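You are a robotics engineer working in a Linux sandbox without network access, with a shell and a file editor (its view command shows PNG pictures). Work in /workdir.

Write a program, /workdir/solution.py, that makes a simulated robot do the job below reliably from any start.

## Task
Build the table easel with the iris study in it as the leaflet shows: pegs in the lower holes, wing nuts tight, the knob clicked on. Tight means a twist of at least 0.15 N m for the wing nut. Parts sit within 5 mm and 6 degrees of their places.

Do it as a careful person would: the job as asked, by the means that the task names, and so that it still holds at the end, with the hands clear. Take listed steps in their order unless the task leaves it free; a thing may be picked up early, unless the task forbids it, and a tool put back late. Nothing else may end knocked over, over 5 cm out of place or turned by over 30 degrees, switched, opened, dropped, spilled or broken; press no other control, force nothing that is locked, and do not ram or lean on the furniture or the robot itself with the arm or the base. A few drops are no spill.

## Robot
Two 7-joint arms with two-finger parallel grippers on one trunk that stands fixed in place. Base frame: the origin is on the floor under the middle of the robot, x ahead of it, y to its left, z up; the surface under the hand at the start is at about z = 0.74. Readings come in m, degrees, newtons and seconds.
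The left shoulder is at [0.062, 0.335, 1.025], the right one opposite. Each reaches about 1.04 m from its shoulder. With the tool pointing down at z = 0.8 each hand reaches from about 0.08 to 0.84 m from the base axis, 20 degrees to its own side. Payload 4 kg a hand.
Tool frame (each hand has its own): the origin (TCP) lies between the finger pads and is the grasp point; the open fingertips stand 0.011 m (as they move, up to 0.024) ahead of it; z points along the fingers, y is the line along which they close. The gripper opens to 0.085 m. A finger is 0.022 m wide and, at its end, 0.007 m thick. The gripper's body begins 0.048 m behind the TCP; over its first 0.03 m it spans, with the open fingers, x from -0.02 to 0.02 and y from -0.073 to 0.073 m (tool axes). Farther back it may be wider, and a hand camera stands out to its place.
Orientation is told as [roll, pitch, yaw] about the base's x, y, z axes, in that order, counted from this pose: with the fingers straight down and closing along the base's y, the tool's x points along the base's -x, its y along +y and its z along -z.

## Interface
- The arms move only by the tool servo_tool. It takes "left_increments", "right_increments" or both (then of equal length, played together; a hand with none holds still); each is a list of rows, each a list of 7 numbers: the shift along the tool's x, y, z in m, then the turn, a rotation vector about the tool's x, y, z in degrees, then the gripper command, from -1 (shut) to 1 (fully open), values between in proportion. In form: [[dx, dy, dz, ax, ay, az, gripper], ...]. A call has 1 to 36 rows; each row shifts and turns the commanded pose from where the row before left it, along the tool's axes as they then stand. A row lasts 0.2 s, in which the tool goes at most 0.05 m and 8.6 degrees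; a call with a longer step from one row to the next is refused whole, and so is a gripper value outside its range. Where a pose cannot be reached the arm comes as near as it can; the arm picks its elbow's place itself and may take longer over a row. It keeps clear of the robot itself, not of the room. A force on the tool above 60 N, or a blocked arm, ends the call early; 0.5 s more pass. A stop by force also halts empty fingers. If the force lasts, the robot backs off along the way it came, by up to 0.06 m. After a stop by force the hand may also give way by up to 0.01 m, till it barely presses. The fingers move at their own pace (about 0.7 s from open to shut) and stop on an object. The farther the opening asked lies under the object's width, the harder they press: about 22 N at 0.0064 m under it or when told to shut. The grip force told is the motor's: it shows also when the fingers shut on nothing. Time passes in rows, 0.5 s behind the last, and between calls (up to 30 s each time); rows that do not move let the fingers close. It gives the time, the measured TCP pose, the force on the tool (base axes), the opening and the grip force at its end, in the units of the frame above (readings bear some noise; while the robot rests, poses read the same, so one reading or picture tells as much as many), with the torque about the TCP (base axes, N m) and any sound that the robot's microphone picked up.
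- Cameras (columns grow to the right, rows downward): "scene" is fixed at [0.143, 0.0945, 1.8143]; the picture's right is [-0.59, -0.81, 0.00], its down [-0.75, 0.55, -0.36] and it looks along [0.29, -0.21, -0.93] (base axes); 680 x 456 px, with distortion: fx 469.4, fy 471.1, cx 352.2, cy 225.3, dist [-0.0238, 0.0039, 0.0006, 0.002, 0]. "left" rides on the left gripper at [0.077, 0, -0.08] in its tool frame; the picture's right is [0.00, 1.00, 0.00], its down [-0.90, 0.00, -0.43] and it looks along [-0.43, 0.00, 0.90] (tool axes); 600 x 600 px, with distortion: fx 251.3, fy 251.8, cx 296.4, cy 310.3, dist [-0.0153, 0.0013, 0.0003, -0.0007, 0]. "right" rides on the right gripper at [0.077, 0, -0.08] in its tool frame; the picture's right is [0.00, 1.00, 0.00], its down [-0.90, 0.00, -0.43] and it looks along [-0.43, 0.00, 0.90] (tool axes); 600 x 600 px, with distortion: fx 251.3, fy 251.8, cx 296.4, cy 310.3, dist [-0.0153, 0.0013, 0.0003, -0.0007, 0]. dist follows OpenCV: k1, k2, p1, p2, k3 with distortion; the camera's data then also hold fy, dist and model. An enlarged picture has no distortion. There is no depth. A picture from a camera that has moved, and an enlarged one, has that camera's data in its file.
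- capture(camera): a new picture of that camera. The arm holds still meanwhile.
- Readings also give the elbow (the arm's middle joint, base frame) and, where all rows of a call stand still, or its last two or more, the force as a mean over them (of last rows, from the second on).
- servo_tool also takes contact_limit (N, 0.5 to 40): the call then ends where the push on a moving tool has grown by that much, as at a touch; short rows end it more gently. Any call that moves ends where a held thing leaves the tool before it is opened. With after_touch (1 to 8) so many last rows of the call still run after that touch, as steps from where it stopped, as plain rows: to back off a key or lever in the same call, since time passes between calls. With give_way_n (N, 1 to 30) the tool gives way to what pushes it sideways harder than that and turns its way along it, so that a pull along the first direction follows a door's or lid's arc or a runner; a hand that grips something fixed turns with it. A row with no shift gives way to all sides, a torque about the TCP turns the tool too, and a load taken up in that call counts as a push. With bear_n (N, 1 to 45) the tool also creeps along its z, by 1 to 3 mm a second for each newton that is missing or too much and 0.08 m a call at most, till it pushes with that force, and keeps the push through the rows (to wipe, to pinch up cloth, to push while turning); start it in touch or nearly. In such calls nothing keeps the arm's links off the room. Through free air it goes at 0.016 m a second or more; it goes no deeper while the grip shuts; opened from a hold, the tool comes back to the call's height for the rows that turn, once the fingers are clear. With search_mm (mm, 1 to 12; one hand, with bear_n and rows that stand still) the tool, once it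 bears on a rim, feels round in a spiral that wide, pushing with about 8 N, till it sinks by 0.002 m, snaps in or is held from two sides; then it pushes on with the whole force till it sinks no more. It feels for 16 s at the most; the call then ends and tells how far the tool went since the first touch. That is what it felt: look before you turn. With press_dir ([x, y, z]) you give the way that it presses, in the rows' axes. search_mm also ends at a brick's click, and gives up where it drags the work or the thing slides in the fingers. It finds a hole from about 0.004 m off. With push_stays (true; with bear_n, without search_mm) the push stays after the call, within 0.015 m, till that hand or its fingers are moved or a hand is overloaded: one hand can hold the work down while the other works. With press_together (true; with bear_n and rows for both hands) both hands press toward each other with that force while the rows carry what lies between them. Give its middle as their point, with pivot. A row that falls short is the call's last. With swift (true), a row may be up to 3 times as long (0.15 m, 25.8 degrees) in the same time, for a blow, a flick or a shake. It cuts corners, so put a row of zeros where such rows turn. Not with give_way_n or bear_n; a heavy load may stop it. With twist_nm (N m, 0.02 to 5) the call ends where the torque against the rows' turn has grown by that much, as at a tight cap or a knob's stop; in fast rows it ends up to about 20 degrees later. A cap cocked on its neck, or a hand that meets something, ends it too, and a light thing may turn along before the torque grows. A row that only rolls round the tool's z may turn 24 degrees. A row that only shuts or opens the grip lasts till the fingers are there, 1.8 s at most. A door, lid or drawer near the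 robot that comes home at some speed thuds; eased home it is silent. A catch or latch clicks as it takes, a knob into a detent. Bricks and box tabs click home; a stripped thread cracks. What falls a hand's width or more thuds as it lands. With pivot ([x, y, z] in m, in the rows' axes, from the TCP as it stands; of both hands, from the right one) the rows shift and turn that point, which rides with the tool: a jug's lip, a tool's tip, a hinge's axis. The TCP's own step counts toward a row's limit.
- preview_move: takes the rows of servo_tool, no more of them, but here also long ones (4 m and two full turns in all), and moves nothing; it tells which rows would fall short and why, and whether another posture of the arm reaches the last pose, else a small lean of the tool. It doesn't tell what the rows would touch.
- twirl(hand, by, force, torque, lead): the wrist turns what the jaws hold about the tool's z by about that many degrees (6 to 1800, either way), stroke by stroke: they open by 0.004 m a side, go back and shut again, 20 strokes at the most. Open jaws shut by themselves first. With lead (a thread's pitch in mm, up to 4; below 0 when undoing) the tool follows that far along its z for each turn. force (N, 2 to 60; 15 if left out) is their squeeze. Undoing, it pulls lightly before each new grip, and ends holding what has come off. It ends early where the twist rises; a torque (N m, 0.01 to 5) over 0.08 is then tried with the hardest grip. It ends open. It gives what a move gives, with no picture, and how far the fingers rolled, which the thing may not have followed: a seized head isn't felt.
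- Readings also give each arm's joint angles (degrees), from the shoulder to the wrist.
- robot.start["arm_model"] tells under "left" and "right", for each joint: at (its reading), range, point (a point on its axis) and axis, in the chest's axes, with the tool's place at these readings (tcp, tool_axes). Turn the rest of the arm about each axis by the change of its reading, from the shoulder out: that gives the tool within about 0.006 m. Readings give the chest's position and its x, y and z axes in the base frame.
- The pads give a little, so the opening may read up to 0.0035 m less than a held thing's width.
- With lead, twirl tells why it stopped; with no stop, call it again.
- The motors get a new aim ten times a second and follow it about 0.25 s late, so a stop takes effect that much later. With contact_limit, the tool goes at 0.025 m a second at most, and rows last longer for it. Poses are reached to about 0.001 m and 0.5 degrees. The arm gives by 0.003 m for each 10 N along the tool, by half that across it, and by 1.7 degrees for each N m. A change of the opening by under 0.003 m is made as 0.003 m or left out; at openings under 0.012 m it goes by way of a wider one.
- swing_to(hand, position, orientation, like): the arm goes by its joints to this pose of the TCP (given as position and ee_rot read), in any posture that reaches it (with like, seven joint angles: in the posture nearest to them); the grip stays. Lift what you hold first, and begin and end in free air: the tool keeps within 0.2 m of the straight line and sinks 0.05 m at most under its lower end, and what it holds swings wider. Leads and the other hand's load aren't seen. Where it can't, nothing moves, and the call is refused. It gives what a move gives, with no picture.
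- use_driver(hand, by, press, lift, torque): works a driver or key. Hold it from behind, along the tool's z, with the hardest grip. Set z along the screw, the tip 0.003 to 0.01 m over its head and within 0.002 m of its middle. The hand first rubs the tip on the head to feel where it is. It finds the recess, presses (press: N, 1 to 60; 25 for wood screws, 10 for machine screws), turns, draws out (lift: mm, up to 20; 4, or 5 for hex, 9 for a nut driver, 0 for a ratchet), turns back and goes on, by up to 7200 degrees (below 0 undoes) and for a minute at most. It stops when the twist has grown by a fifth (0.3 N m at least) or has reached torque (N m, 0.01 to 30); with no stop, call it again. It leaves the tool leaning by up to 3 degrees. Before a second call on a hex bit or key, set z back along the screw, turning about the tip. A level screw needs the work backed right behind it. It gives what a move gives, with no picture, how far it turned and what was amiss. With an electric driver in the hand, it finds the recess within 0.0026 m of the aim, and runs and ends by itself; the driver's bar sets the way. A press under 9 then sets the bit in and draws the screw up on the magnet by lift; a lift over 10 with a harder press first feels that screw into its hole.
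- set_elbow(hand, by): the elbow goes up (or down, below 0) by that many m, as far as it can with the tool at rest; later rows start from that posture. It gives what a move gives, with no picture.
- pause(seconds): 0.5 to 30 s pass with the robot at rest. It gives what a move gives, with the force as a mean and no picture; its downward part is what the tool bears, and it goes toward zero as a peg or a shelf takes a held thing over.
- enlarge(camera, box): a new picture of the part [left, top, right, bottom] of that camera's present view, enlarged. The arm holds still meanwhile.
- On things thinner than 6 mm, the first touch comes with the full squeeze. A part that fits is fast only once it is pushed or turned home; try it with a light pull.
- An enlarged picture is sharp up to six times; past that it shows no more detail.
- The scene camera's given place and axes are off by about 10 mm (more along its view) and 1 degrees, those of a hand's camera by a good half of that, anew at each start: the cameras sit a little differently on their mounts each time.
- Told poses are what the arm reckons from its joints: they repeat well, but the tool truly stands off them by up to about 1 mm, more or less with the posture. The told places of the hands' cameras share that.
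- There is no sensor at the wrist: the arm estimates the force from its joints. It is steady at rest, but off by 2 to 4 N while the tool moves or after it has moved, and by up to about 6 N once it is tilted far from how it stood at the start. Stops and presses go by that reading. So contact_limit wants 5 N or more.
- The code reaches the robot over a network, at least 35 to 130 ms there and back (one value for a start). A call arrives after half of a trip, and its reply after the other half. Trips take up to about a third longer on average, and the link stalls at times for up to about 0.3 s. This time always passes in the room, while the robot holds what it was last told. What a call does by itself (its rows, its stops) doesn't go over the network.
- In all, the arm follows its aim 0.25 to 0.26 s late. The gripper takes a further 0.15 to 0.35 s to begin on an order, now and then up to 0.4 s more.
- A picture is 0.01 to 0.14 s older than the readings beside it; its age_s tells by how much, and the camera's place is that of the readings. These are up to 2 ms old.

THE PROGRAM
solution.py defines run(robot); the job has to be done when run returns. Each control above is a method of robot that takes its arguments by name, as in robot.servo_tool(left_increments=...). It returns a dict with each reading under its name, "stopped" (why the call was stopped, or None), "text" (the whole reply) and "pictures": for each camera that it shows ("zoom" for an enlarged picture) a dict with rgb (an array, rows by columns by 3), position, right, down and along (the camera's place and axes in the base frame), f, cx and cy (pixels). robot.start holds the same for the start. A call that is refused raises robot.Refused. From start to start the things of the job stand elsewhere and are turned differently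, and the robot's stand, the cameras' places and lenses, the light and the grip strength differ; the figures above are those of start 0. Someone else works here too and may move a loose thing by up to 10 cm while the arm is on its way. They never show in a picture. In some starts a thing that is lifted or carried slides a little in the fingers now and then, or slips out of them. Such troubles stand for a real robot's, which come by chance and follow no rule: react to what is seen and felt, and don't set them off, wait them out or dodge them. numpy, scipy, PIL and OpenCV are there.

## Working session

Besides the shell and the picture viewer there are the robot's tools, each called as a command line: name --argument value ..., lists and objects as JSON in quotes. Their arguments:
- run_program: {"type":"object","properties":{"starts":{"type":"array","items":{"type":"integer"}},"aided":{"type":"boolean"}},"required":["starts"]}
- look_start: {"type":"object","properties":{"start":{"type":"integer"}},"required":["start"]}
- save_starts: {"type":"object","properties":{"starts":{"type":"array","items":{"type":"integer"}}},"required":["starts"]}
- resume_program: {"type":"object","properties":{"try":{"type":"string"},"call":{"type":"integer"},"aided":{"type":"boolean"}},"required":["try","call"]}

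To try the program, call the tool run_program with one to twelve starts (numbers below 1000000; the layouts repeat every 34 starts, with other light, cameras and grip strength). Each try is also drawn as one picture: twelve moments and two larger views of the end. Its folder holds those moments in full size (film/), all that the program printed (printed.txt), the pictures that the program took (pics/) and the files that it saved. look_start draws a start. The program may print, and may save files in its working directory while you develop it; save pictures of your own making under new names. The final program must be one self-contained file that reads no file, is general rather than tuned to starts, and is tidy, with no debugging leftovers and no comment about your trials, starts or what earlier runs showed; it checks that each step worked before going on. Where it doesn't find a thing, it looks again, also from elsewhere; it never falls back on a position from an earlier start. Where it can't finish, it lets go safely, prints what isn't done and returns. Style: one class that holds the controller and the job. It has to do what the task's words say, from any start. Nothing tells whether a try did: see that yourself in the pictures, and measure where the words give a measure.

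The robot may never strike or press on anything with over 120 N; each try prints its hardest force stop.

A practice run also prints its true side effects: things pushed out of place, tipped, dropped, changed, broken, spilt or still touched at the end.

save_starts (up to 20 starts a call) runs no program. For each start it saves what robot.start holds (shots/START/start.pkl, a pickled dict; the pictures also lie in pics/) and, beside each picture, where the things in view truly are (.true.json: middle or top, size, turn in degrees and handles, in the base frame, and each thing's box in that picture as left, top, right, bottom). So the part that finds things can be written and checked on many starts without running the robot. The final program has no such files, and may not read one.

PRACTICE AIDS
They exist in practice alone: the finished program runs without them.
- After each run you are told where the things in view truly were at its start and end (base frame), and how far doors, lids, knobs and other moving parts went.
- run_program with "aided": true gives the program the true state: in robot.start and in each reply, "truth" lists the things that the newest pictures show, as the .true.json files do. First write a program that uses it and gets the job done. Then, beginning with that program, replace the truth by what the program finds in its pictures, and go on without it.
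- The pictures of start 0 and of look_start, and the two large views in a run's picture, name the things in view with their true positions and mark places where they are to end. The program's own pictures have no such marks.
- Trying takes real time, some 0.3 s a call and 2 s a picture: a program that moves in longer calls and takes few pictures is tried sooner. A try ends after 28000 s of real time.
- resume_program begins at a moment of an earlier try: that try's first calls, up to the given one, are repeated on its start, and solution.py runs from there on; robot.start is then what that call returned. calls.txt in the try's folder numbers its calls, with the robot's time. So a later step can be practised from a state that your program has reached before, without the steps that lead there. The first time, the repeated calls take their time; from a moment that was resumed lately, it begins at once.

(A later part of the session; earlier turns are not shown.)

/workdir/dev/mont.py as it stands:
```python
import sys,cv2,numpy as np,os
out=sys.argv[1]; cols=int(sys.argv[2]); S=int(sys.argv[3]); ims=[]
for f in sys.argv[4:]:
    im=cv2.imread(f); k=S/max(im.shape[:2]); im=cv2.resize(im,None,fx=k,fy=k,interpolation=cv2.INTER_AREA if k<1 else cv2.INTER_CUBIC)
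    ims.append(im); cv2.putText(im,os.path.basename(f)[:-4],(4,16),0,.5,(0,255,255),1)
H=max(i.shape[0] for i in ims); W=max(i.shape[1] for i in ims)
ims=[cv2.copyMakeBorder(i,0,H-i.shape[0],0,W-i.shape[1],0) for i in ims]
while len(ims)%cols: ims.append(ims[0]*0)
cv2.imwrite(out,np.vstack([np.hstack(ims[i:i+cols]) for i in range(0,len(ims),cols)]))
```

```bash
cd /workdir; ls runs/050_start80/f06[2-4]*; python3 dev/mont.py /tmp/m.jpg 2 600 runs/050_start80/f0632_meas_mast.jpg runs/050_start80/f0632_meas_mast1.jpg; awk '/PLAN 12 mast/{f=1} f' runs/050_start80/printed.txt | grep -n "PLAN\|^With\|seated\|hold \|meas sink" | tail -n +28 | cut -c1-200 | head -30
```

```text
runs/050_start80/f0620_meas_mast.jpg
runs/050_start80/f0620_meas_mast1.jpg
runs/050_start80/f0624_meas_mast.jpg
runs/050_start80/f0624_meas_mast1.jpg
runs/050_start80/f0627_meas_mast.jpg
runs/050_start80/f0627_meas_mast1.jpg
runs/050_start80/f0632_meas_mast.jpg
runs/050_start80/f0632_meas_mast1.jpg
runs/050_start80/f0635_meas_mast.jpg
runs/050_start80/f0635_meas_mast1.jpg
runs/050_start80/f0640_meas_mast.jpg
runs/050_start80/f0640_meas_mast1.jpg
runs/050_start80/f0643_meas_mast.jpg
runs/050_start80/f0643_meas_mast1.jpg
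runs/050_start80/f0648_meas_mast.jpg
runs/050_start80/f0648_meas_mast1.jpg
96:[1185 #707]   meas sink off [-1.59 -4.5  16.47] [-1.3   0.47  0.37] part [214.     0.73] mates [191.     0.91] F [ 0.  -0.8 -0.9]
97:[1187 #710]   meas sink off [-1.22 -4.45 18.25] [-1.38  0.2   0.09] part [222.     0.68] mates [189.     0.89] F [ 1.2 -1.1 -2.4]
98:With 12 parts in place: the mast does not go through the sole.
101:[1209 #716]   hold True 162 0.78 slid [-2.31 -1.35  5.7 ] [0.7  2.96 0.82] true 
115:[1263 #742] PLAN 12 mast right seat 3.86 w 10 (0.363,0.056,0.769) tilt 30 dir 45 camup -0.5 | (0.570,-0.067,0.970) tilt 60 dir -15 camup 0.9 cpu 0.7
120:[1290 #754]   hold True 174 0.68 slid [1.93 0.31 5.07] [-0.17  2.67 -0.17] true 
125:[1300 #762]   meas sink off [ -2.52   0.95 200.38] [ 0.11 -0.03 -0.2 ] part [294.     0.87] mates [242.    0.7] F [-3.2  1.9 -4.5]
127:[1305 #766]   meas sink off [ -0.5    0.36 185.84] [-0.3  -0.28 -0.54] part [278.     0.88] mates [226.     0.74] F [-3.   0.  -4.1]
129:[1310 #769]   meas sink off [-0.07 -0.89 92.24] [-0.58 -0.24 -0.  ] part [298.    0.8] mates [161.     0.85] F [-3.4  1.2 -3.8]
131:[1315 #773]   meas sink off [-0.67 -1.39 74.96] [-0.66  0.05 -0.08] part [281.    0.8] mates [161.     0.87] F [-2.8  1.2 -4.1]
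132:[1319 #776]   meas sink off [ 0.09 -2.06 28.41] [-0.78 -0.22  0.03] part [281.     0.71] mates [200.     0.91] F [-1.5  1.3 -3.7]
138:[1326 #781]   meas sink off [-0.38 -3.05  9.11] [-1.1  -0.11 -0.18] part [262.     0.67] mates [218.     0.92] F [-4.  -0.2 -3. ]
139:[1331 #784]   meas sink off [-0.86 -2.91 13.39] [-0.98  0.08  0.17] part [272.     0.65] mates [214.     0.94] F [-2.1 -1.1 -4.7]
144:[1338 #789]   meas sink off [-1.01 -3.32  8.2 ] [-1.15  0.14 -0.17] part [260.     0.67] mates [221.     0.93] F [-4.7 -0.9 -4.1]
145:[1342 #792]   meas sink off [-0.79 -3.71 12.9 ] [-1.3   0.07 -0.36] part [272.     0.65] mates [214.     0.92] F [-4.1 -0.5 -6.7]
150:[1350 #797]   meas sink off [-1.17 -3.52  8.03] [-1.25  0.2  -0.13] part [260.     0.65] mates [215.     0.93] F [-4.1 -0.6 -1.9]
152:[1354 #800]   meas sink off [-0.82 -4.27 13.36] [-1.47  0.08 -0.21] part [275.     0.65] mates [216.     0.93] F [-2.6 -0.7 -5.2]
157:[1361 #805]   meas sink off [-0.76 -4.12  9.24] [-1.41  0.04 -0.23] part [267.     0.62] mates [218.     0.94] F [-3.4  1.1 -3.3]
159:[1365 #808]   meas sink off [-0.78 -3.82 12.55] [-1.3   0.05 -0.06] part [272.     0.67] mates [220.     0.92] F [-1.8 -0.4 -6.3]
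165:[1372 #813]   meas sink off [-0.89 -4.04  9.15] [-1.35  0.12 -0.09] part [264.     0.65] mates [222.     0.94] F [-3.3 -1.  -3.2]
166:[1377 #816]   meas sink off [-0.7  -4.3  13.61] [-1.46  0.04  0.03] part [276.     0.66] mates [219.     0.95] F [-2.1 -0.1 -6. ]
171:[1384 #821]   meas sink off [-1.18 -4.17  9.64] [-1.39  0.25 -0.14] part [265.     0.68] mates [220.     0.91] F [-3.3 -0.7 -4.8]
172:[1388 #824]   meas sink off [-0.91 -4.28 13.41] [-1.44  0.12 -0.03] part [276.     0.69] mates [216.     0.93] F [-3.4 -0.5 -6.2]
178:[1397 #830]   meas sink off [-0.38 -4.41  9.32] [-1.45 -0.06 -0.16] part [268.     0.66] mates [222.     0.94] F [-1.7 -2.3 -2.2]
179:[1402 #833]   meas sink off [-0.69 -4.3  13.24] [-1.45  0.05  0.22] part [279.     0.65] mates [217.     0.96] F [-1.8 -1.5 -5.1]
184:[1409 #838]   meas sink off [-0.76 -4.08  9.06] [-1.33  0.07 -0.06] part [264.     0.66] mates [222.     0.93] F [-3.3 -0.9 -2. ]
185:[1414 #841]   meas sink off [-0.81 -4.07 12.12] [-1.37  0.09  0.07] part [273.     0.66] mates [221.     0.94] F [-3.7 -1.5 -5.8]
192:[1423 #847]   meas sink off [-0.92 -4.04  9.26] [-1.33  0.13 -0.13] part [266.     0.66] mates [224.     0.92] F [-3.4 -1.1 -3.7]
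193:[1427 #850]   meas sink off [-0.7  -3.79 12.46] [-1.29  0.04 -0.13] part [275.     0.65] mates [219.     0.94] F [-3.5 -2.1 -5.3]
198:[1435 #855]   meas sink off [-0.29 -3.71 18.57] [-1.11 -0.08  0.2 ] part [284.    0.7] mates [212.     0.93] F [-3.9 -1.5 -3.8]
```

View /tmp/m.jpg

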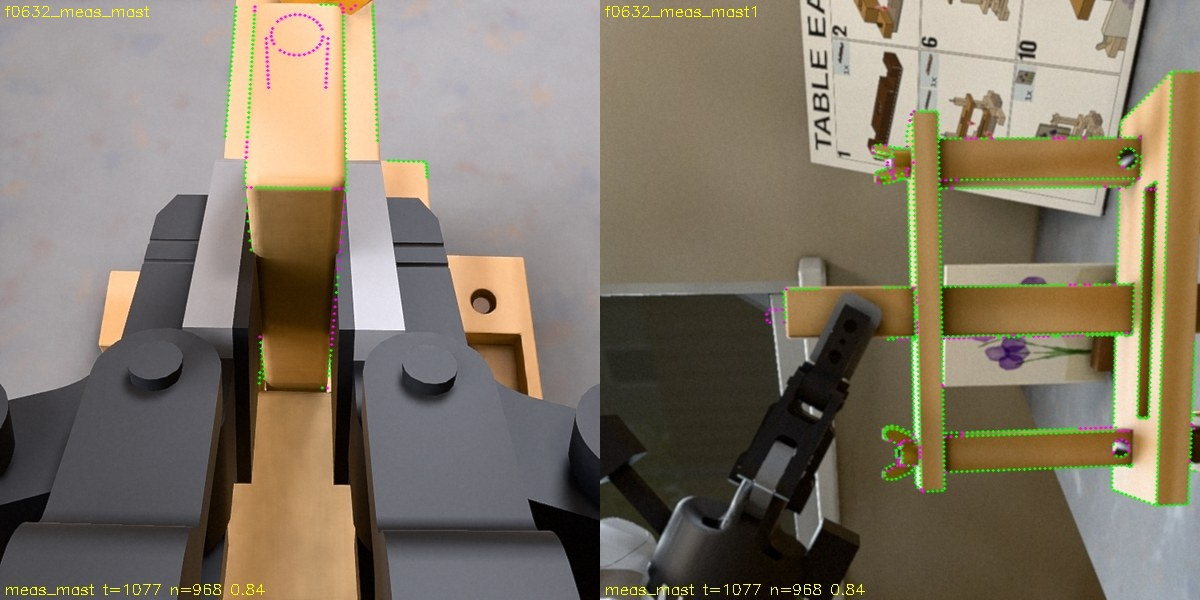

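```bash
cd /workdir; grep -h "look mast" runs/04[5-9]_start*/printed.txt runs/050*/printed.txt | cut -c1-110 | awk '{print $1,$2,$6,$9,$11,$12}' | tr '\n' ';'; python3 dev/mont.py /tmp/m.jpg 2 600 runs/050_start80/f0587_look_mast.jpg runs/050_start80/f0598_look_mast.jpg; cat src/e_find.py | sed -n '/^def bored/,/^def covering/p'; grep -n "def lookalikes" -A22 src/e_find.py;  grep -n "def flipped" -A8 src/*.py
```

```text
[1170 #621] 0.84 0.92 [81, 76];[1070 #597] 0.97 0.96 [79, 79];[1159 #672] 0.97 0.96 [78, 80];[1187 #682] 0.74 0.91 [79, 78];[1208 #700] 0.98 1.0 [135, 136];[1223 #712] 0.99 1.0 [136, 137];[1229 #714] 0.77 0.92 [81, 81];[1323 #795] 0.8 0.94 [85, 79];[1359 #804] 0.99 0.98 [79, 80];[1447 #879] 0.97 0.95 [76, 78];[1478 #887] 0.77 0.93 [80, 77];[1277 #625] 0.72 0.89 [75, 75];[591 #321] 0.96 1.0 [58, 57];[612 #335] 0.96 1.0 [56, 56];[1532 #765] 0.41 0.35 [-11, -7,;[1535 #768] 0.89 0.98 [92, 87];[1562 #784] 0.95 0.96 [91, 87];[1582 #787] 0.86 0.98 [82, 79];[147 #46] 0.88 1.0 [76, 74];[163 #58] 0.9 1.0 [75, 74];[1044 #544] 0.96 0.96 [88, 85];[1461 #800] 0.78 0.92 [81, 79];[1547 #877] 0.84 0.93 [83, 81];[1572 #886] 0.8 0.93 [82, 79];[1658 #963] 0.85 0.93 [80, 77];[1682 #972] 0.84 0.93 [83, 80];[1128 #599] 0.74 0.91 [79, 78];[1208 #656] 0.73 0.91 [80, 79];[1059 #581] 0.82 0.96 [80, 77];[1397 #713] 0.97 0.96 [80, 80];[1032 #573] 0.83 0.91 [79, 80];[1116 #625] 0.84 0.9 [78, 76];[1039 #577] 0.99 0.98 [82, 81];[974 #544] 0.82 0.91 [80, 80];[537 #315] 0.96 0.99 [96, 91];[666 #395] 0.85 0.99 [78, 75];[701 #332] 0.73 0.88 [104, 100];[783 #377] 0.86 0.97 [83, 80];[835 #401] 0.94 1.0 [75, 75];[914 #449] 0.97 1.0 [59, 59];[171 #88] 0.95 1.0 [91, 89];[395 #231] 0.93 1.0 [142, 142];[464 #276] 0.96 0.93 [78, 77];[509 #300] 0.95 0.98 [56, 54];[424 #225] 0.99 1.0 [92, 90];[501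 #270] 0.98 0.97 [108, 107];[544 #292] 0.85 0.95 [89, 89];[634 #342] 0.83 1.0 [141, 141];[716 #389] 0.99 0.99 [89, 89];[1079 #654] 0.96 0.99 [134, 135];[1098 #666] 0.97 0.99 [135, 135];[1110 #672] 0.98 0.97 [81, 81];[1067 #618] 0.92 1.0 [147, 147];[1084 #630] 0.76 0.99 [138, 138];[1090 #632] 0.72 0.83 [67, 70];[1117 #650] 0.67 0.88 [76, 77];[1182 #676] 0.68 0.9 [78, 78];[1192 #705] 0.82 0.9 [78, 78];[1042 #603] 0.79 0.93 [82, 82];[1064 #615] 0.72 0.9 [63, 66];[1150 #651] 0.83 0.93 [79, 76];[1178 #723] 0.74 0.93 [83, 79];[1178 #655] 0.75 0.9 [79, 79];[1432 #823] 0.59 0.71 [-10, -7,;[1546 #863] 0.51 0.62 [33, 38,;[1574 #878] 0.71 0.87 [80, 81];[1590 #890] 0.72 0.89 [94, 98];[1593 #892] 0.63 0.83 [67, 68];[1629 #910] 0.96 0.96 [76, 73];[1037 #576] 0.81 0.9 [77, 78];[1091 #572] 0.8 0.92 [82, 82];[1334 #747] 0.81 0.91 [80, 79];[453 #305] 0.9 0.99 [93, 91];[470 #317] 0.98 0.99 [98, 95];[924 #552] 0.82 0.95 [84, 81];[1308 #689] 0.85 0.91 [80, 78];[1069 #590] 0.81 0.92 [80, 79];[1008 #587] 0.98 0.97 [80, 80];[1028 #598] 0.93 0.88 [75, 77];[1215 #721] 0.95 0.92 [81, 85];[1276 #747] 0.94 0.9 [77, 81];[1473 #869] 0.98 0.97 [74, 85];[1628 #931] 0.98 0.97 [79, 80];[963 #539] 0.82 0.95 [111, 110];[980 #551] 0.88 0.96 [112, 110];[993 #554] 0.66 0.93 [81, 77];[448 #316] 0.94 1.0 [128, 128];[465 #329] 0.93 0.99 [123, 123];[1096 #659] 0.83 0.92 [82, 82];[1328 #801] 0.59 0.73 [62, 61,;[1724 #951] 0.51 0.63 [33, -11,;[1750 #963] 0.97 0.96 [119, 117];[1772 #976] 0.85 0.93 [110, 108];[1785 #979] 0.85 0.91 [78, 81];[1984 #1102] 0.93 0.98 [70, 80];[2046 #1124] 0.7 0.94 [85, 79];[1454 #857] 0.79 0.89 [75, 77];[965 #522] 0.84 0.91 [80, 80];[1028 #580] 0.74 0.9 [77, 79];def bored(view, pose):
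    """Counts the holes that a view shows on an upright where this pose has them, less the places that belie it."""
    verdict, light = 0.0, np.where(silhouette(view, view.blockers), np.nan, cv2.blur(view.image[..., 0], (3, 3)))
    for angle in range(0, 360, 90):
        face = inverse(view.pose) @ pose @ turn('z', angle) @ shift(0, 0.009)
        line = look_up(view, light, apply(face, np.outer(np.arange(178) * MM, UP)))
        for middle in (58, 86) if -unit(face[:3, 3] + 0.07 * face[:3, 2]) @ face[:3, 1] > 0.45 else ():
            around = line[middle - 13:middle + 14]
            if np.isfinite(around).all():
                dark = around[8:-8].min() < 0.6 * min(np.median(around[:5]), np.median(around[-5:]))
                verdict += (1 if dark else -0.5) * (-1 if angle % 180 else 1)
    return verdict


def painted(view, pose):
    """Above 0 if the view shows the irises on the front of the study or none on its back; below 0 the other way round."""
    facing = unit(apply(inverse(pose), view.pose[:3, 3]) - BLOSSOMS.mean(0))[1]
    contrast, sight = stands_out(view, violet(view), blossom_outline(pose @ turn('z', 180 * (facing > 0))))
    return -facing * np.clip(contrast / 0.2 - 1, -0.5, 1) if abs(facing) > 0.15 and sight > 0.7 else 0.0


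def board_outline():
    """The probes round the leaflet."""
    points, sides = [], []
    for side, out in enumerate(np.array([(0, 0, -1), (-1, 0, 0), (1, 0, 0), (0, 0, 1)])):
        for share in (np.arange(9) * 0.618 + 0.5) % 1 * 1.8 - 0.9:
            rim = BOARD.middle + (out + share * out[::-1]) * np.ptp(BOARD.bounds, axis=1) / 2
            points.append(apply(BOARD_LEAN, rim + np.array([[-0.012], [-0.012], [0.014], [0.014]]) * out))
            sides.append(side)
    return probes(points, sides)


def contrasts(values):
    """How well each probe stands out, up to 1; NaN where it is out of sight."""
    inner = np.fmin(values[..., 0], values[..., 1])
    return np.clip(inner - np.fmin(values[..., 2], values[..., 3]), -0.5, 1)


def stands_out(view, stuff, outline):
    """How well a thing's outline shows in a map of its stuff, and the share of it that is in sight."""
    found = contrasts(look_up(view, stuff, apply(inverse(view.pose), outline.points)))
    sight = outline.weights @ np.isfinite(found)
    return float(outline.weights @ np.nan_to_num(found) / max(sight, 1e-6)), float(sight)


def best_places(view, stuff, outline, spots, yaws, count):
    """The poses, at the spots and headings, in which a thing's outline shows best in a map of its stuff, with scores."""
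    to_camera = inverse(view.pose)
    turns = np.array([turn('z', yaw) for yaw in yaws])
    offsets = np.einsum('ij,njk,pqk->pnqi', to_camera[:3, :3], turns[:, :3, :3], outline.points).astype(np.float32)
    origins = apply(to_camera, spots).astype(np.float32)
    filled = sum(np.nan_to_num(look_up(view, stuff, origins[:, None] + offset[:, 0]), nan=0.6) for offset in offsets[:6])
    spot, yaw = np.divmod(np.argsort(-filled, None)[:max(filled.size // 6, 5000)], len(yaws))
    scores = np.zeros(len(spot))
    for k, (offset, weight) in enumerate(zip(offsets, outline.weights)):
        scores += weight * np.nan_to_num(contrasts(look_up(view, stuff, origins[spot, None] + offset[yaw])))
        if k % 4 == 3 or k == len(offsets) - 1:
            best = np.argsort(-scores)[:max(len(scores) // 5, 3000)]
            spot, yaw, scores = spot[best], yaw[best], scores[best]
    places = []
    while len(scores) and len(places) < count:
        turned = (yaws[yaw] - yaws[yaw[0]] + 180) % 360 - 180
        near = (np.linalg.norm(spots[spot] - spots[spot[0]], axis=1) < 0.015) & (np.abs(turned) < 40)
        good = near & (scores > scores[0] - 0.03)
        places.append((shift(*spots[spot[good]].mean(0)) @ turn('z', yaws[yaw[0]] + turned[good].mean()), float(scores[0])))
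        spot, yaw, scores = spot[~near], yaw[~near], scores[~near]
    return places


def levers(form):
    """How far a shape reaches out from each of its axes."""
    size = np.ptp(form.bounds, axis=1)
    return np.sqrt(size @ size - size ** 2) / 2


def covering(form, views, stuffs, floor, random):
111:def lookalikes(sort, pose):
112-    """The pose of a lying part, and the others with much the same outline: rolled, turned over or end for end."""
113-    rests, poses = sorted(sort.rests, key=lambda rest: -rest[2, :3] @ pose[2, :3]), []
114-    for rest in rests:
115-        facing = rest[2, :3] @ rests[0][2, :3]
116-        others = [rest] * bool(facing > 0.75) if sort.small else [rest, flipped(sort, rest)] * bool(abs(facing) > 0.75)
117-        for each in (pose @ inverse(rests[0]) @ other for other in others):
118-            if all(apart(each @ alike, known)[1] > 10 for known in poses for alike in sort.alike):
119-                poses.append(each)
120-    angles = [90] if sort is KINDS['upright'] else range(30, 180, 30) if sort is KINDS['nut'] and pose[2, 2] > 0.9 else []
121-    return poses + [each @ turn('z', angle) for each in poses for angle in angles]
122-
123-
124-def bored(view, pose):
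125-    """Counts the holes that a view shows on an upright where this pose has them, less the places that belie it."""
126-    verdict, light = 0.0, np.where(silhouette(view, view.blockers), np.nan, cv2.blur(view.image[..., 0], (3, 3)))
127-    for angle in range(0, 360, 90):
128-        face = inverse(view.pose) @ pose @ turn('z', angle) @ shift(0, 0.009)
129-        line = look_up(view, light, apply(face, np.outer(np.arange(178) * MM, UP)))
130-        for middle in (58, 86) if -unit(face[:3, 3] + 0.07 * face[:3, 2]) @ face[:3, 1] > 0.45 else ():
131-            around = line[middle - 13:middle + 14]
132-            if np.isfinite(around).all():
133-                dark = around[8:-8].min() < 0.6 * min(np.median(around[:5]), np.median(around[-5:]))
src/e_find.py:94:def flipped(sort, pose):
src/e_find.py-95-    """The pose of a lying part, turned end for end within its outline."""
src/e_find.py-96-    points = apply(inverse(pose), outline_of(sort, pose).points).reshape(-1, 3)
src/e_find.py-97-    return about(apply(pose, (points.min(0) + points.max(0)) / 2), turn('z', 180)) @ pose
src/e_find.py-98-
src/e_find.py-99-
src/e_find.py-100-def laid_flat(sort, pose, floor):
src/e_find.py-101-    """The pose nearest to this one in which a part rests on the floor."""
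src/e_find.py-102-    rest = max(sort.rests, key=lambda rest: rest[2, :3] @ pose[2, :3])
```

View /tmp/m.jpg

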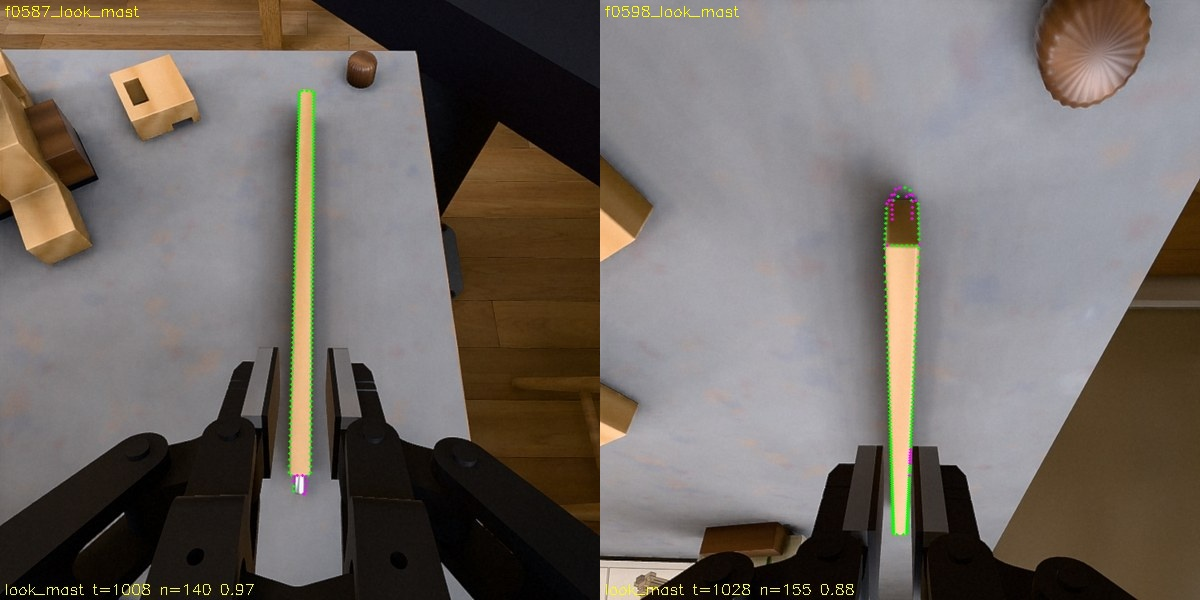

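```bash
cd /workdir; ls; wc -l src/*; cat build.sh; cat src/e_find.py
```

```text
build.sh
dev
old
pics
runs
shots
solution.py
src
start0
   199 src/a_geom.py
   205 src/b_arm.py
   184 src/c_vision.py
   206 src/d_parts.py
   255 src/e_find.py
   119 src/m_class.py
   216 src/n_move.py
   486 src/o_plan.py
   106 src/p_look.py
    96 src/q_calib.py
   288 src/r_survey.py
   670 src/s_handle.py
   134 src/t_job.py
  3164 total
#!/bin/bash
# usage: build.sh [dev files...]
cd /workdir; cat src/[a-z]_*.py "$@" > solution.py; python3 -c "import ast;ast.parse(open('/workdir/solution.py').read())"; wc -l solution.py


# ---------------------------------------------------------------- finding things in a picture

TONES = {'light': 0.15, 'dark': -0.3, 'brass': 0.0, 'paper': 0.8}
BOARD = shape([block(420, (0, 3), (0, 297))])
BOARD_LEAN = turn('x', -30)
BLOSSOMS = np.array([(-21.5, -6, 87), (4.5, -6, 115), (26.5, -6, 76)]) * MM


def silhouette(view, things):
    """The pixels that the things, each (boxes, pose, slack), cover."""
    mask = np.zeros(view.size[::-1], np.uint8)
    for boxes, pose, slack in things:
        for box in boxes:
            seen = apply(inverse(view.pose) @ pose, corners(np.linspace(box[:, 0] + slack, box[:, 1] - slack, 4, axis=1)))
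            uv = np.clip(pixels(view, seen[seen[:, 2] > 0.01]), -1e4, 1e4)
            if len(uv) > 2:
                cv2.fillConvexPoly(mask, cv2.convexHull(uv.round().astype(np.int32)), 1)
    return mask > 0


def tone_map(view, tone, covered=()):
    """How much each pixel looks like this stuff rather than the grey table: its warmth and a share of its brightness."""
    image = cv2.GaussianBlur(view.image.astype(np.float32), (0, 0), 0.7) + 8
    tones = np.log(image[..., 0] / image[..., 2]) + TONES[tone] * np.log(image.mean(2))
    return np.where(silhouette(view, [*view.blockers, *covered]), np.nan, tones)


def foreground(view, tone, covered, height):
    """From 0 where a pixel shows the bare table to 1 where it shows such stuff; NaN where it is covered."""
    tones = tone_map(view, tone, covered)
    width = int(0.1 * view.f / np.linalg.norm(on_plane(view, view.centre, height) - view.pose[:3, 3])) + 9
    smooth = cv2.medianBlur(np.nan_to_num(tones, nan=9), 5)
    bare = np.minimum(ndimage.grey_opening(smooth, width), np.percentile(smooth, 15) + 0.3)
    return np.clip((tones - bare - 0.12) / 0.28, 0, 1)


def violet(view):
    """From 0 to 1, how much each pixel looks like an iris; NaN where it is covered."""
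    if 'violet' not in view.maps:
        tones = np.log(cv2.GaussianBlur(view.image.astype(np.float32), (0, 0), 0.7) + 8) @ np.float32((0.5, -1, 0.5))
        tones = np.clip((tones - np.median(tones) - 0.06) / 0.15, 0, 1)
        view.maps['violet'] = np.where(silhouette(view, view.blockers), np.nan, tones)
    return view.maps['violet']


def look_up(view, image, seen):
    """The image's values at points that are given in the camera's frame; NaN outside of it."""
    uv = pixels(view, seen).astype(np.float32).reshape(-1, 2)
    rows = np.resize(uv, (len(uv) // 1000 + 1, 1000, 2))
    values = cv2.remap(np.asarray(image, np.float32), rows, None, cv2.INTER_NEAREST, borderValue=np.nan)
    return values.ravel()[:len(uv)].reshape(seen.shape[:-1])


def probes(points, sides):
    """Sets of two points on a thing and two beside it, in an order that goes round its sides; each side weighs alike."""
    sides = np.array(sides)
    counts = np.bincount(sides)[sides]
    rank = np.array([(sides[:i] == side).sum() for i, side in enumerate(sides)])
    order = np.argsort(rank, kind='stable')
    return Record(points=np.array(points)[order], weights=1 / counts[order] / len(set(sides)))


def outline_of(sort, pose):
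    """The probes round a part that lies in this pose."""
    upward = np.abs(pose[2, :3]).argmax()
    across = np.delete(np.arange(3), upward)
    boxes = sort.form.hull[:, [*across, upward]]
    boxes = boxes[np.ptp(boxes[:, :2], axis=2).min(1) > 0.0061]
    points, sides = [], []
    for (side, (axis, end)), box in itertools.product(enumerate(itertools.product((0, 1), (0, 1))), boxes):
        count = int(np.ptp(box[1 - axis]) / 0.022) + 2
        for share in 0.5 + ((0.25 + 0.618 * np.arange(count)) % 1 - 0.5) * (1 - 1 / count):
            rim, out = np.zeros(2), np.eye(2)[axis] * (2 * end - 1)
            rim[axis], rim[1 - axis] = box[axis, end], box[1 - axis, 0] + share * np.ptp(box[1 - axis])
            inner, outer = rim - (0.002 if sort.small else 0.003) * out, rim + 0.0035 * out
            under, beside = (boxes[((p > boxes[:, :2, 0] - 0.001) & (p < boxes[:, :2, 1] + 0.001)).all(1)]
                             for p in (inner, outer))
            if not len(beside):
                low, top = under[:, 2, 0].min(), under[:, 2, 1].max()
                points.append([(*inner, top - 0.003), (*inner, low + 0.003), (*outer, top), (*outer, low)])
                sides.append(side)
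    return probes(apply(pose, np.array(points)[..., np.argsort([*across, upward])]), sides)


def blossom_outline(pose):
    """The probes round the three irises on a study in this pose."""
    outs = [(np.cos(angle), 0, 1.25 * np.sin(angle)) for angle in np.radians([90, 0, 180, 270, 45, 225, 135, 315])]
    points = [blossom + np.outer([0.001, 0.006, 0.02, 0.02], out) for out in outs for blossom in BLOSSOMS]
    return probes(apply(pose, np.array(points)), [0, 1, 2] * len(outs))


def flipped(sort, pose):
    """The pose of a lying part, turned end for end within its outline."""
    points = apply(inverse(pose), outline_of(sort, pose).points).reshape(-1, 3)
    return about(apply(pose, (points.min(0) + points.max(0)) / 2), turn('z', 180)) @ pose


def laid_flat(sort, pose, floor):
    """The pose nearest to this one in which a part rests on the floor."""
    rest = max(sort.rests, key=lambda rest: rest[2, :3] @ pose[2, :3])
    place = pose @ inverse(rest)
    return shift(*apply(pose, sort.form.middle)[:2], floor) @ turn('z', heading(place[:3, 0] + np.cross(place[:3, 1], UP))) @ rest


def is_propped(sort, pose):
    return not sort.small and max(rest[2, :3] @ pose[2, :3] for rest in sort.rests) < 0.9999


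def lookalikes(sort, pose):
    """The pose of a lying part, and the others with much the same outline: rolled, turned over or end for end."""
    rests, poses = sorted(sort.rests, key=lambda rest: -rest[2, :3] @ pose[2, :3]), []
    for rest in rests:
        facing = rest[2, :3] @ rests[0][2, :3]
        others = [rest] * bool(facing > 0.75) if sort.small else [rest, flipped(sort, rest)] * bool(abs(facing) > 0.75)
        for each in (pose @ inverse(rests[0]) @ other for other in others):
            if all(apart(each @ alike, known)[1] > 10 for known in poses for alike in sort.alike):
                poses.append(each)
    angles = [90] if sort is KINDS['upright'] else range(30, 180, 30) if sort is KINDS['nut'] and pose[2, 2] > 0.9 else []
    return poses + [each @ turn('z', angle) for each in poses for angle in angles]


def bored(view, pose):
    """Counts the holes that a view shows on an upright where this pose has them, less the places that belie it."""
    verdict, light = 0.0, np.where(silhouette(view, view.blockers), np.nan, cv2.blur(view.image[..., 0], (3, 3)))
    for angle in range(0, 360, 90):
        face = inverse(view.pose) @ pose @ turn('z', angle) @ shift(0, 0.009)
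        line = look_up(view, light, apply(face, np.outer(np.arange(178) * MM, UP)))
        for middle in (58, 86) if -unit(face[:3, 3] + 0.07 * face[:3, 2]) @ face[:3, 1] > 0.45 else ():
            around = line[middle - 13:middle + 14]
            if np.isfinite(around).all():
                dark = around[8:-8].min() < 0.6 * min(np.median(around[:5]), np.median(around[-5:]))
                verdict += (1 if dark else -0.5) * (-1 if angle % 180 else 1)
    return verdict


def painted(view, pose):
    """Above 0 if the view shows the irises on the front of the study or none on its back; below 0 the other way round."""
    facing = unit(apply(inverse(pose), view.pose[:3, 3]) - BLOSSOMS.mean(0))[1]
    contrast, sight = stands_out(view, violet(view), blossom_outline(pose @ turn('z', 180 * (facing > 0))))
    return -facing * np.clip(contrast / 0.2 - 1, -0.5, 1) if abs(facing) > 0.15 and sight > 0.7 else 0.0


def board_outline():
    """The probes round the leaflet."""
    points, sides = [], []
    for side, out in enumerate(np.array([(0, 0, -1), (-1, 0, 0), (1, 0, 0), (0, 0, 1)])):
        for share in (np.arange(9) * 0.618 + 0.5) % 1 * 1.8 - 0.9:
            rim = BOARD.middle + (out + share * out[::-1]) * np.ptp(BOARD.bounds, axis=1) / 2
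            points.append(apply(BOARD_LEAN, rim + np.array([[-0.012], [-0.012], [0.014], [0.014]]) * out))
            sides.append(side)
    return probes(points, sides)


def contrasts(values):
    """How well each probe stands out, up to 1; NaN where it is out of sight."""
    inner = np.fmin(values[..., 0], values[..., 1])
    return np.clip(inner - np.fmin(values[..., 2], values[..., 3]), -0.5, 1)


def stands_out(view, stuff, outline):
    """How well a thing's outline shows in a map of its stuff, and the share of it that is in sight."""
    found = contrasts(look_up(view, stuff, apply(inverse(view.pose), outline.points)))
    sight = outline.weights @ np.isfinite(found)
    return float(outline.weights @ np.nan_to_num(found) / max(sight, 1e-6)), float(sight)


def best_places(view, stuff, outline, spots, yaws, count):
    """The poses, at the spots and headings, in which a thing's outline shows best in a map of its stuff, with scores."""
    to_camera = inverse(view.pose)
    turns = np.array([turn('z', yaw) for yaw in yaws])
    offsets = np.einsum('ij,njk,pqk->pnqi', to_camera[:3, :3], turns[:, :3, :3], outline.points).astype(np.float32)
    origins = apply(to_camera, spots).astype(np.float32)
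    filled = sum(np.nan_to_num(look_up(view, stuff, origins[:, None] + offset[:, 0]), nan=0.6) for offset in offsets[:6])
    spot, yaw = np.divmod(np.argsort(-filled, None)[:max(filled.size // 6, 5000)], len(yaws))
    scores = np.zeros(len(spot))
    for k, (offset, weight) in enumerate(zip(offsets, outline.weights)):
        scores += weight * np.nan_to_num(contrasts(look_up(view, stuff, origins[spot, None] + offset[yaw])))
        if k % 4 == 3 or k == len(offsets) - 1:
            best = np.argsort(-scores)[:max(len(scores) // 5, 3000)]
            spot, yaw, scores = spot[best], yaw[best], scores[best]
    places = []
    while len(scores) and len(places) < count:
        turned = (yaws[yaw] - yaws[yaw[0]] + 180) % 360 - 180
        near = (np.linalg.norm(spots[spot] - spots[spot[0]], axis=1) < 0.015) & (np.abs(turned) < 40)
        good = near & (scores > scores[0] - 0.03)
        places.append((shift(*spots[spot[good]].mean(0)) @ turn('z', yaws[yaw[0]] + turned[good].mean()), float(scores[0])))
        spot, yaw, scores = spot[~near], yaw[~near], scores[~near]
    return places


def levers(form):
    """How far a shape reaches out from each of its axes."""
    size = np.ptp(form.bounds, axis=1)
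    return np.sqrt(size @ size - size ** 2) / 2


def covering(form, views, stuffs, floor, random):
    """A pose, however tilted, in which a shape covers much stuff and little else in the views' maps; None for no stuff."""
    size, maps = np.ptp(form.bounds, axis=1), [np.nan_to_num(2 * stuff - 1) for stuff in stuffs]
    dots = np.concatenate([corners(np.linspace(box[:, 0] + MM, box[:, 1] - MM, 4, axis=1))
                           for box in form.hull if np.ptp(box, axis=1).min() > 0.009]) - form.middle

    def shown(points):
        return [np.nan_to_num(look_up(view, each, apply(inverse(view.pose), points))) for view, each in zip(views, maps)]

    seeds = np.argwhere(ndimage.binary_erosion(maps[0].T > 0, iterations=2))
    if len(seeds) < 150:
        return None
    places = on_plane(views[0], random.choice(seeds, 30000), floor + 0.22 * random.uniform(size=(30000, 1)) ** 2)
    places = places[np.argsort(-sum(shown(places)))[:3000]]
    turns = Rotation.random(len(places), random_state=random)
    for pace in np.geomspace(0.012, 0.001, 25):
        axes = turns.as_matrix()
        points = places[:, None] + dots @ axes.swapaxes(1, 2)
        areas = [np.abs(unit(places - view.pose[:3, 3])[:, None] @ axes)[:, 0] @ (size.min() / size) for view in views]
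        scores = sum(area * values.mean(1) for area, values in zip(areas, shown(points)))
        best = np.repeat(np.argsort(np.maximum(floor - points[..., 2].min(1), 0) / 0.01 - scores)[:100], 15)
        pose = frame(axes[best[0]], places[best[0]]) @ shift(*-form.middle)
        shifts, spins = random.normal(0, pace, (2, len(best), 3)) * random.uniform(size=(len(best), 1))
        places, turns = places[best] + shifts, turns[best] * Rotation.from_rotvec(spins / levers(form))
    return pose


def plane_grid(middle, radius, pace):
    """A square of points round a point, at its height."""
    steps = np.arange(-int(radius / pace), int(radius / pace) + 1) * pace
    return middle + np.stack([*np.meshgrid(steps, steps, indexing='ij'), np.zeros((len(steps),) * 2)], -1)


def table_corner(view, middle, yaws, pace=0.005):
    """The pose of the table's front left corner, x toward the back, and how long its two edges were seen.

    They are the lines, at one of the headings, along which the grey top meets the warm floor.
    """
    points = plane_grid(middle, 0.9, pace)
    warmth = look_up(view, tone_map(view, 'brass'), apply(inverse(view.pose), points))
    grey = np.nanpercentile(warmth[np.linalg.norm(points - middle, axis=2) < 0.3], 30)
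    bare = np.where(np.isnan(warmth), np.nan, ndimage.grey_opening(np.nan_to_num(warmth - grey, nan=-9), 9))
    half, best = len(points) // 2, (0.0, np.eye(4), (0.0, 0.0))

    def votes(inside, outside):
        return np.nan_to_num(np.clip((outside - inside) / 0.4 - 0.5, 0, 1) * (np.abs(inside) < 0.4))

    for yaw in yaws:
        turned = cv2.warpAffine(bare, cv2.getRotationMatrix2D((half, half), -yaw, 1), bare.shape,
                                flags=cv2.INTER_NEAREST, borderValue=np.nan)
        fronts = ndimage.uniform_filter1d(votes(turned[4:half], turned[:half - 4]).sum(1), 3)
        front = fronts.argmax() + 2
        lefts = ndimage.uniform_filter1d(votes(turned[front:, half:-4], turned[front:, half + 4:]).sum(0), 3)
        corner = shift(*middle) @ turn('z', yaw) @ shift((front - half) * pace, (lefts.argmax() + 2) * pace)
        best = max(best, (fronts.max() + lefts.max(), corner, (fronts.max() * pace, lefts.max() * pace)),
                   key=lambda entry: entry[0])
    return best[1:]
```

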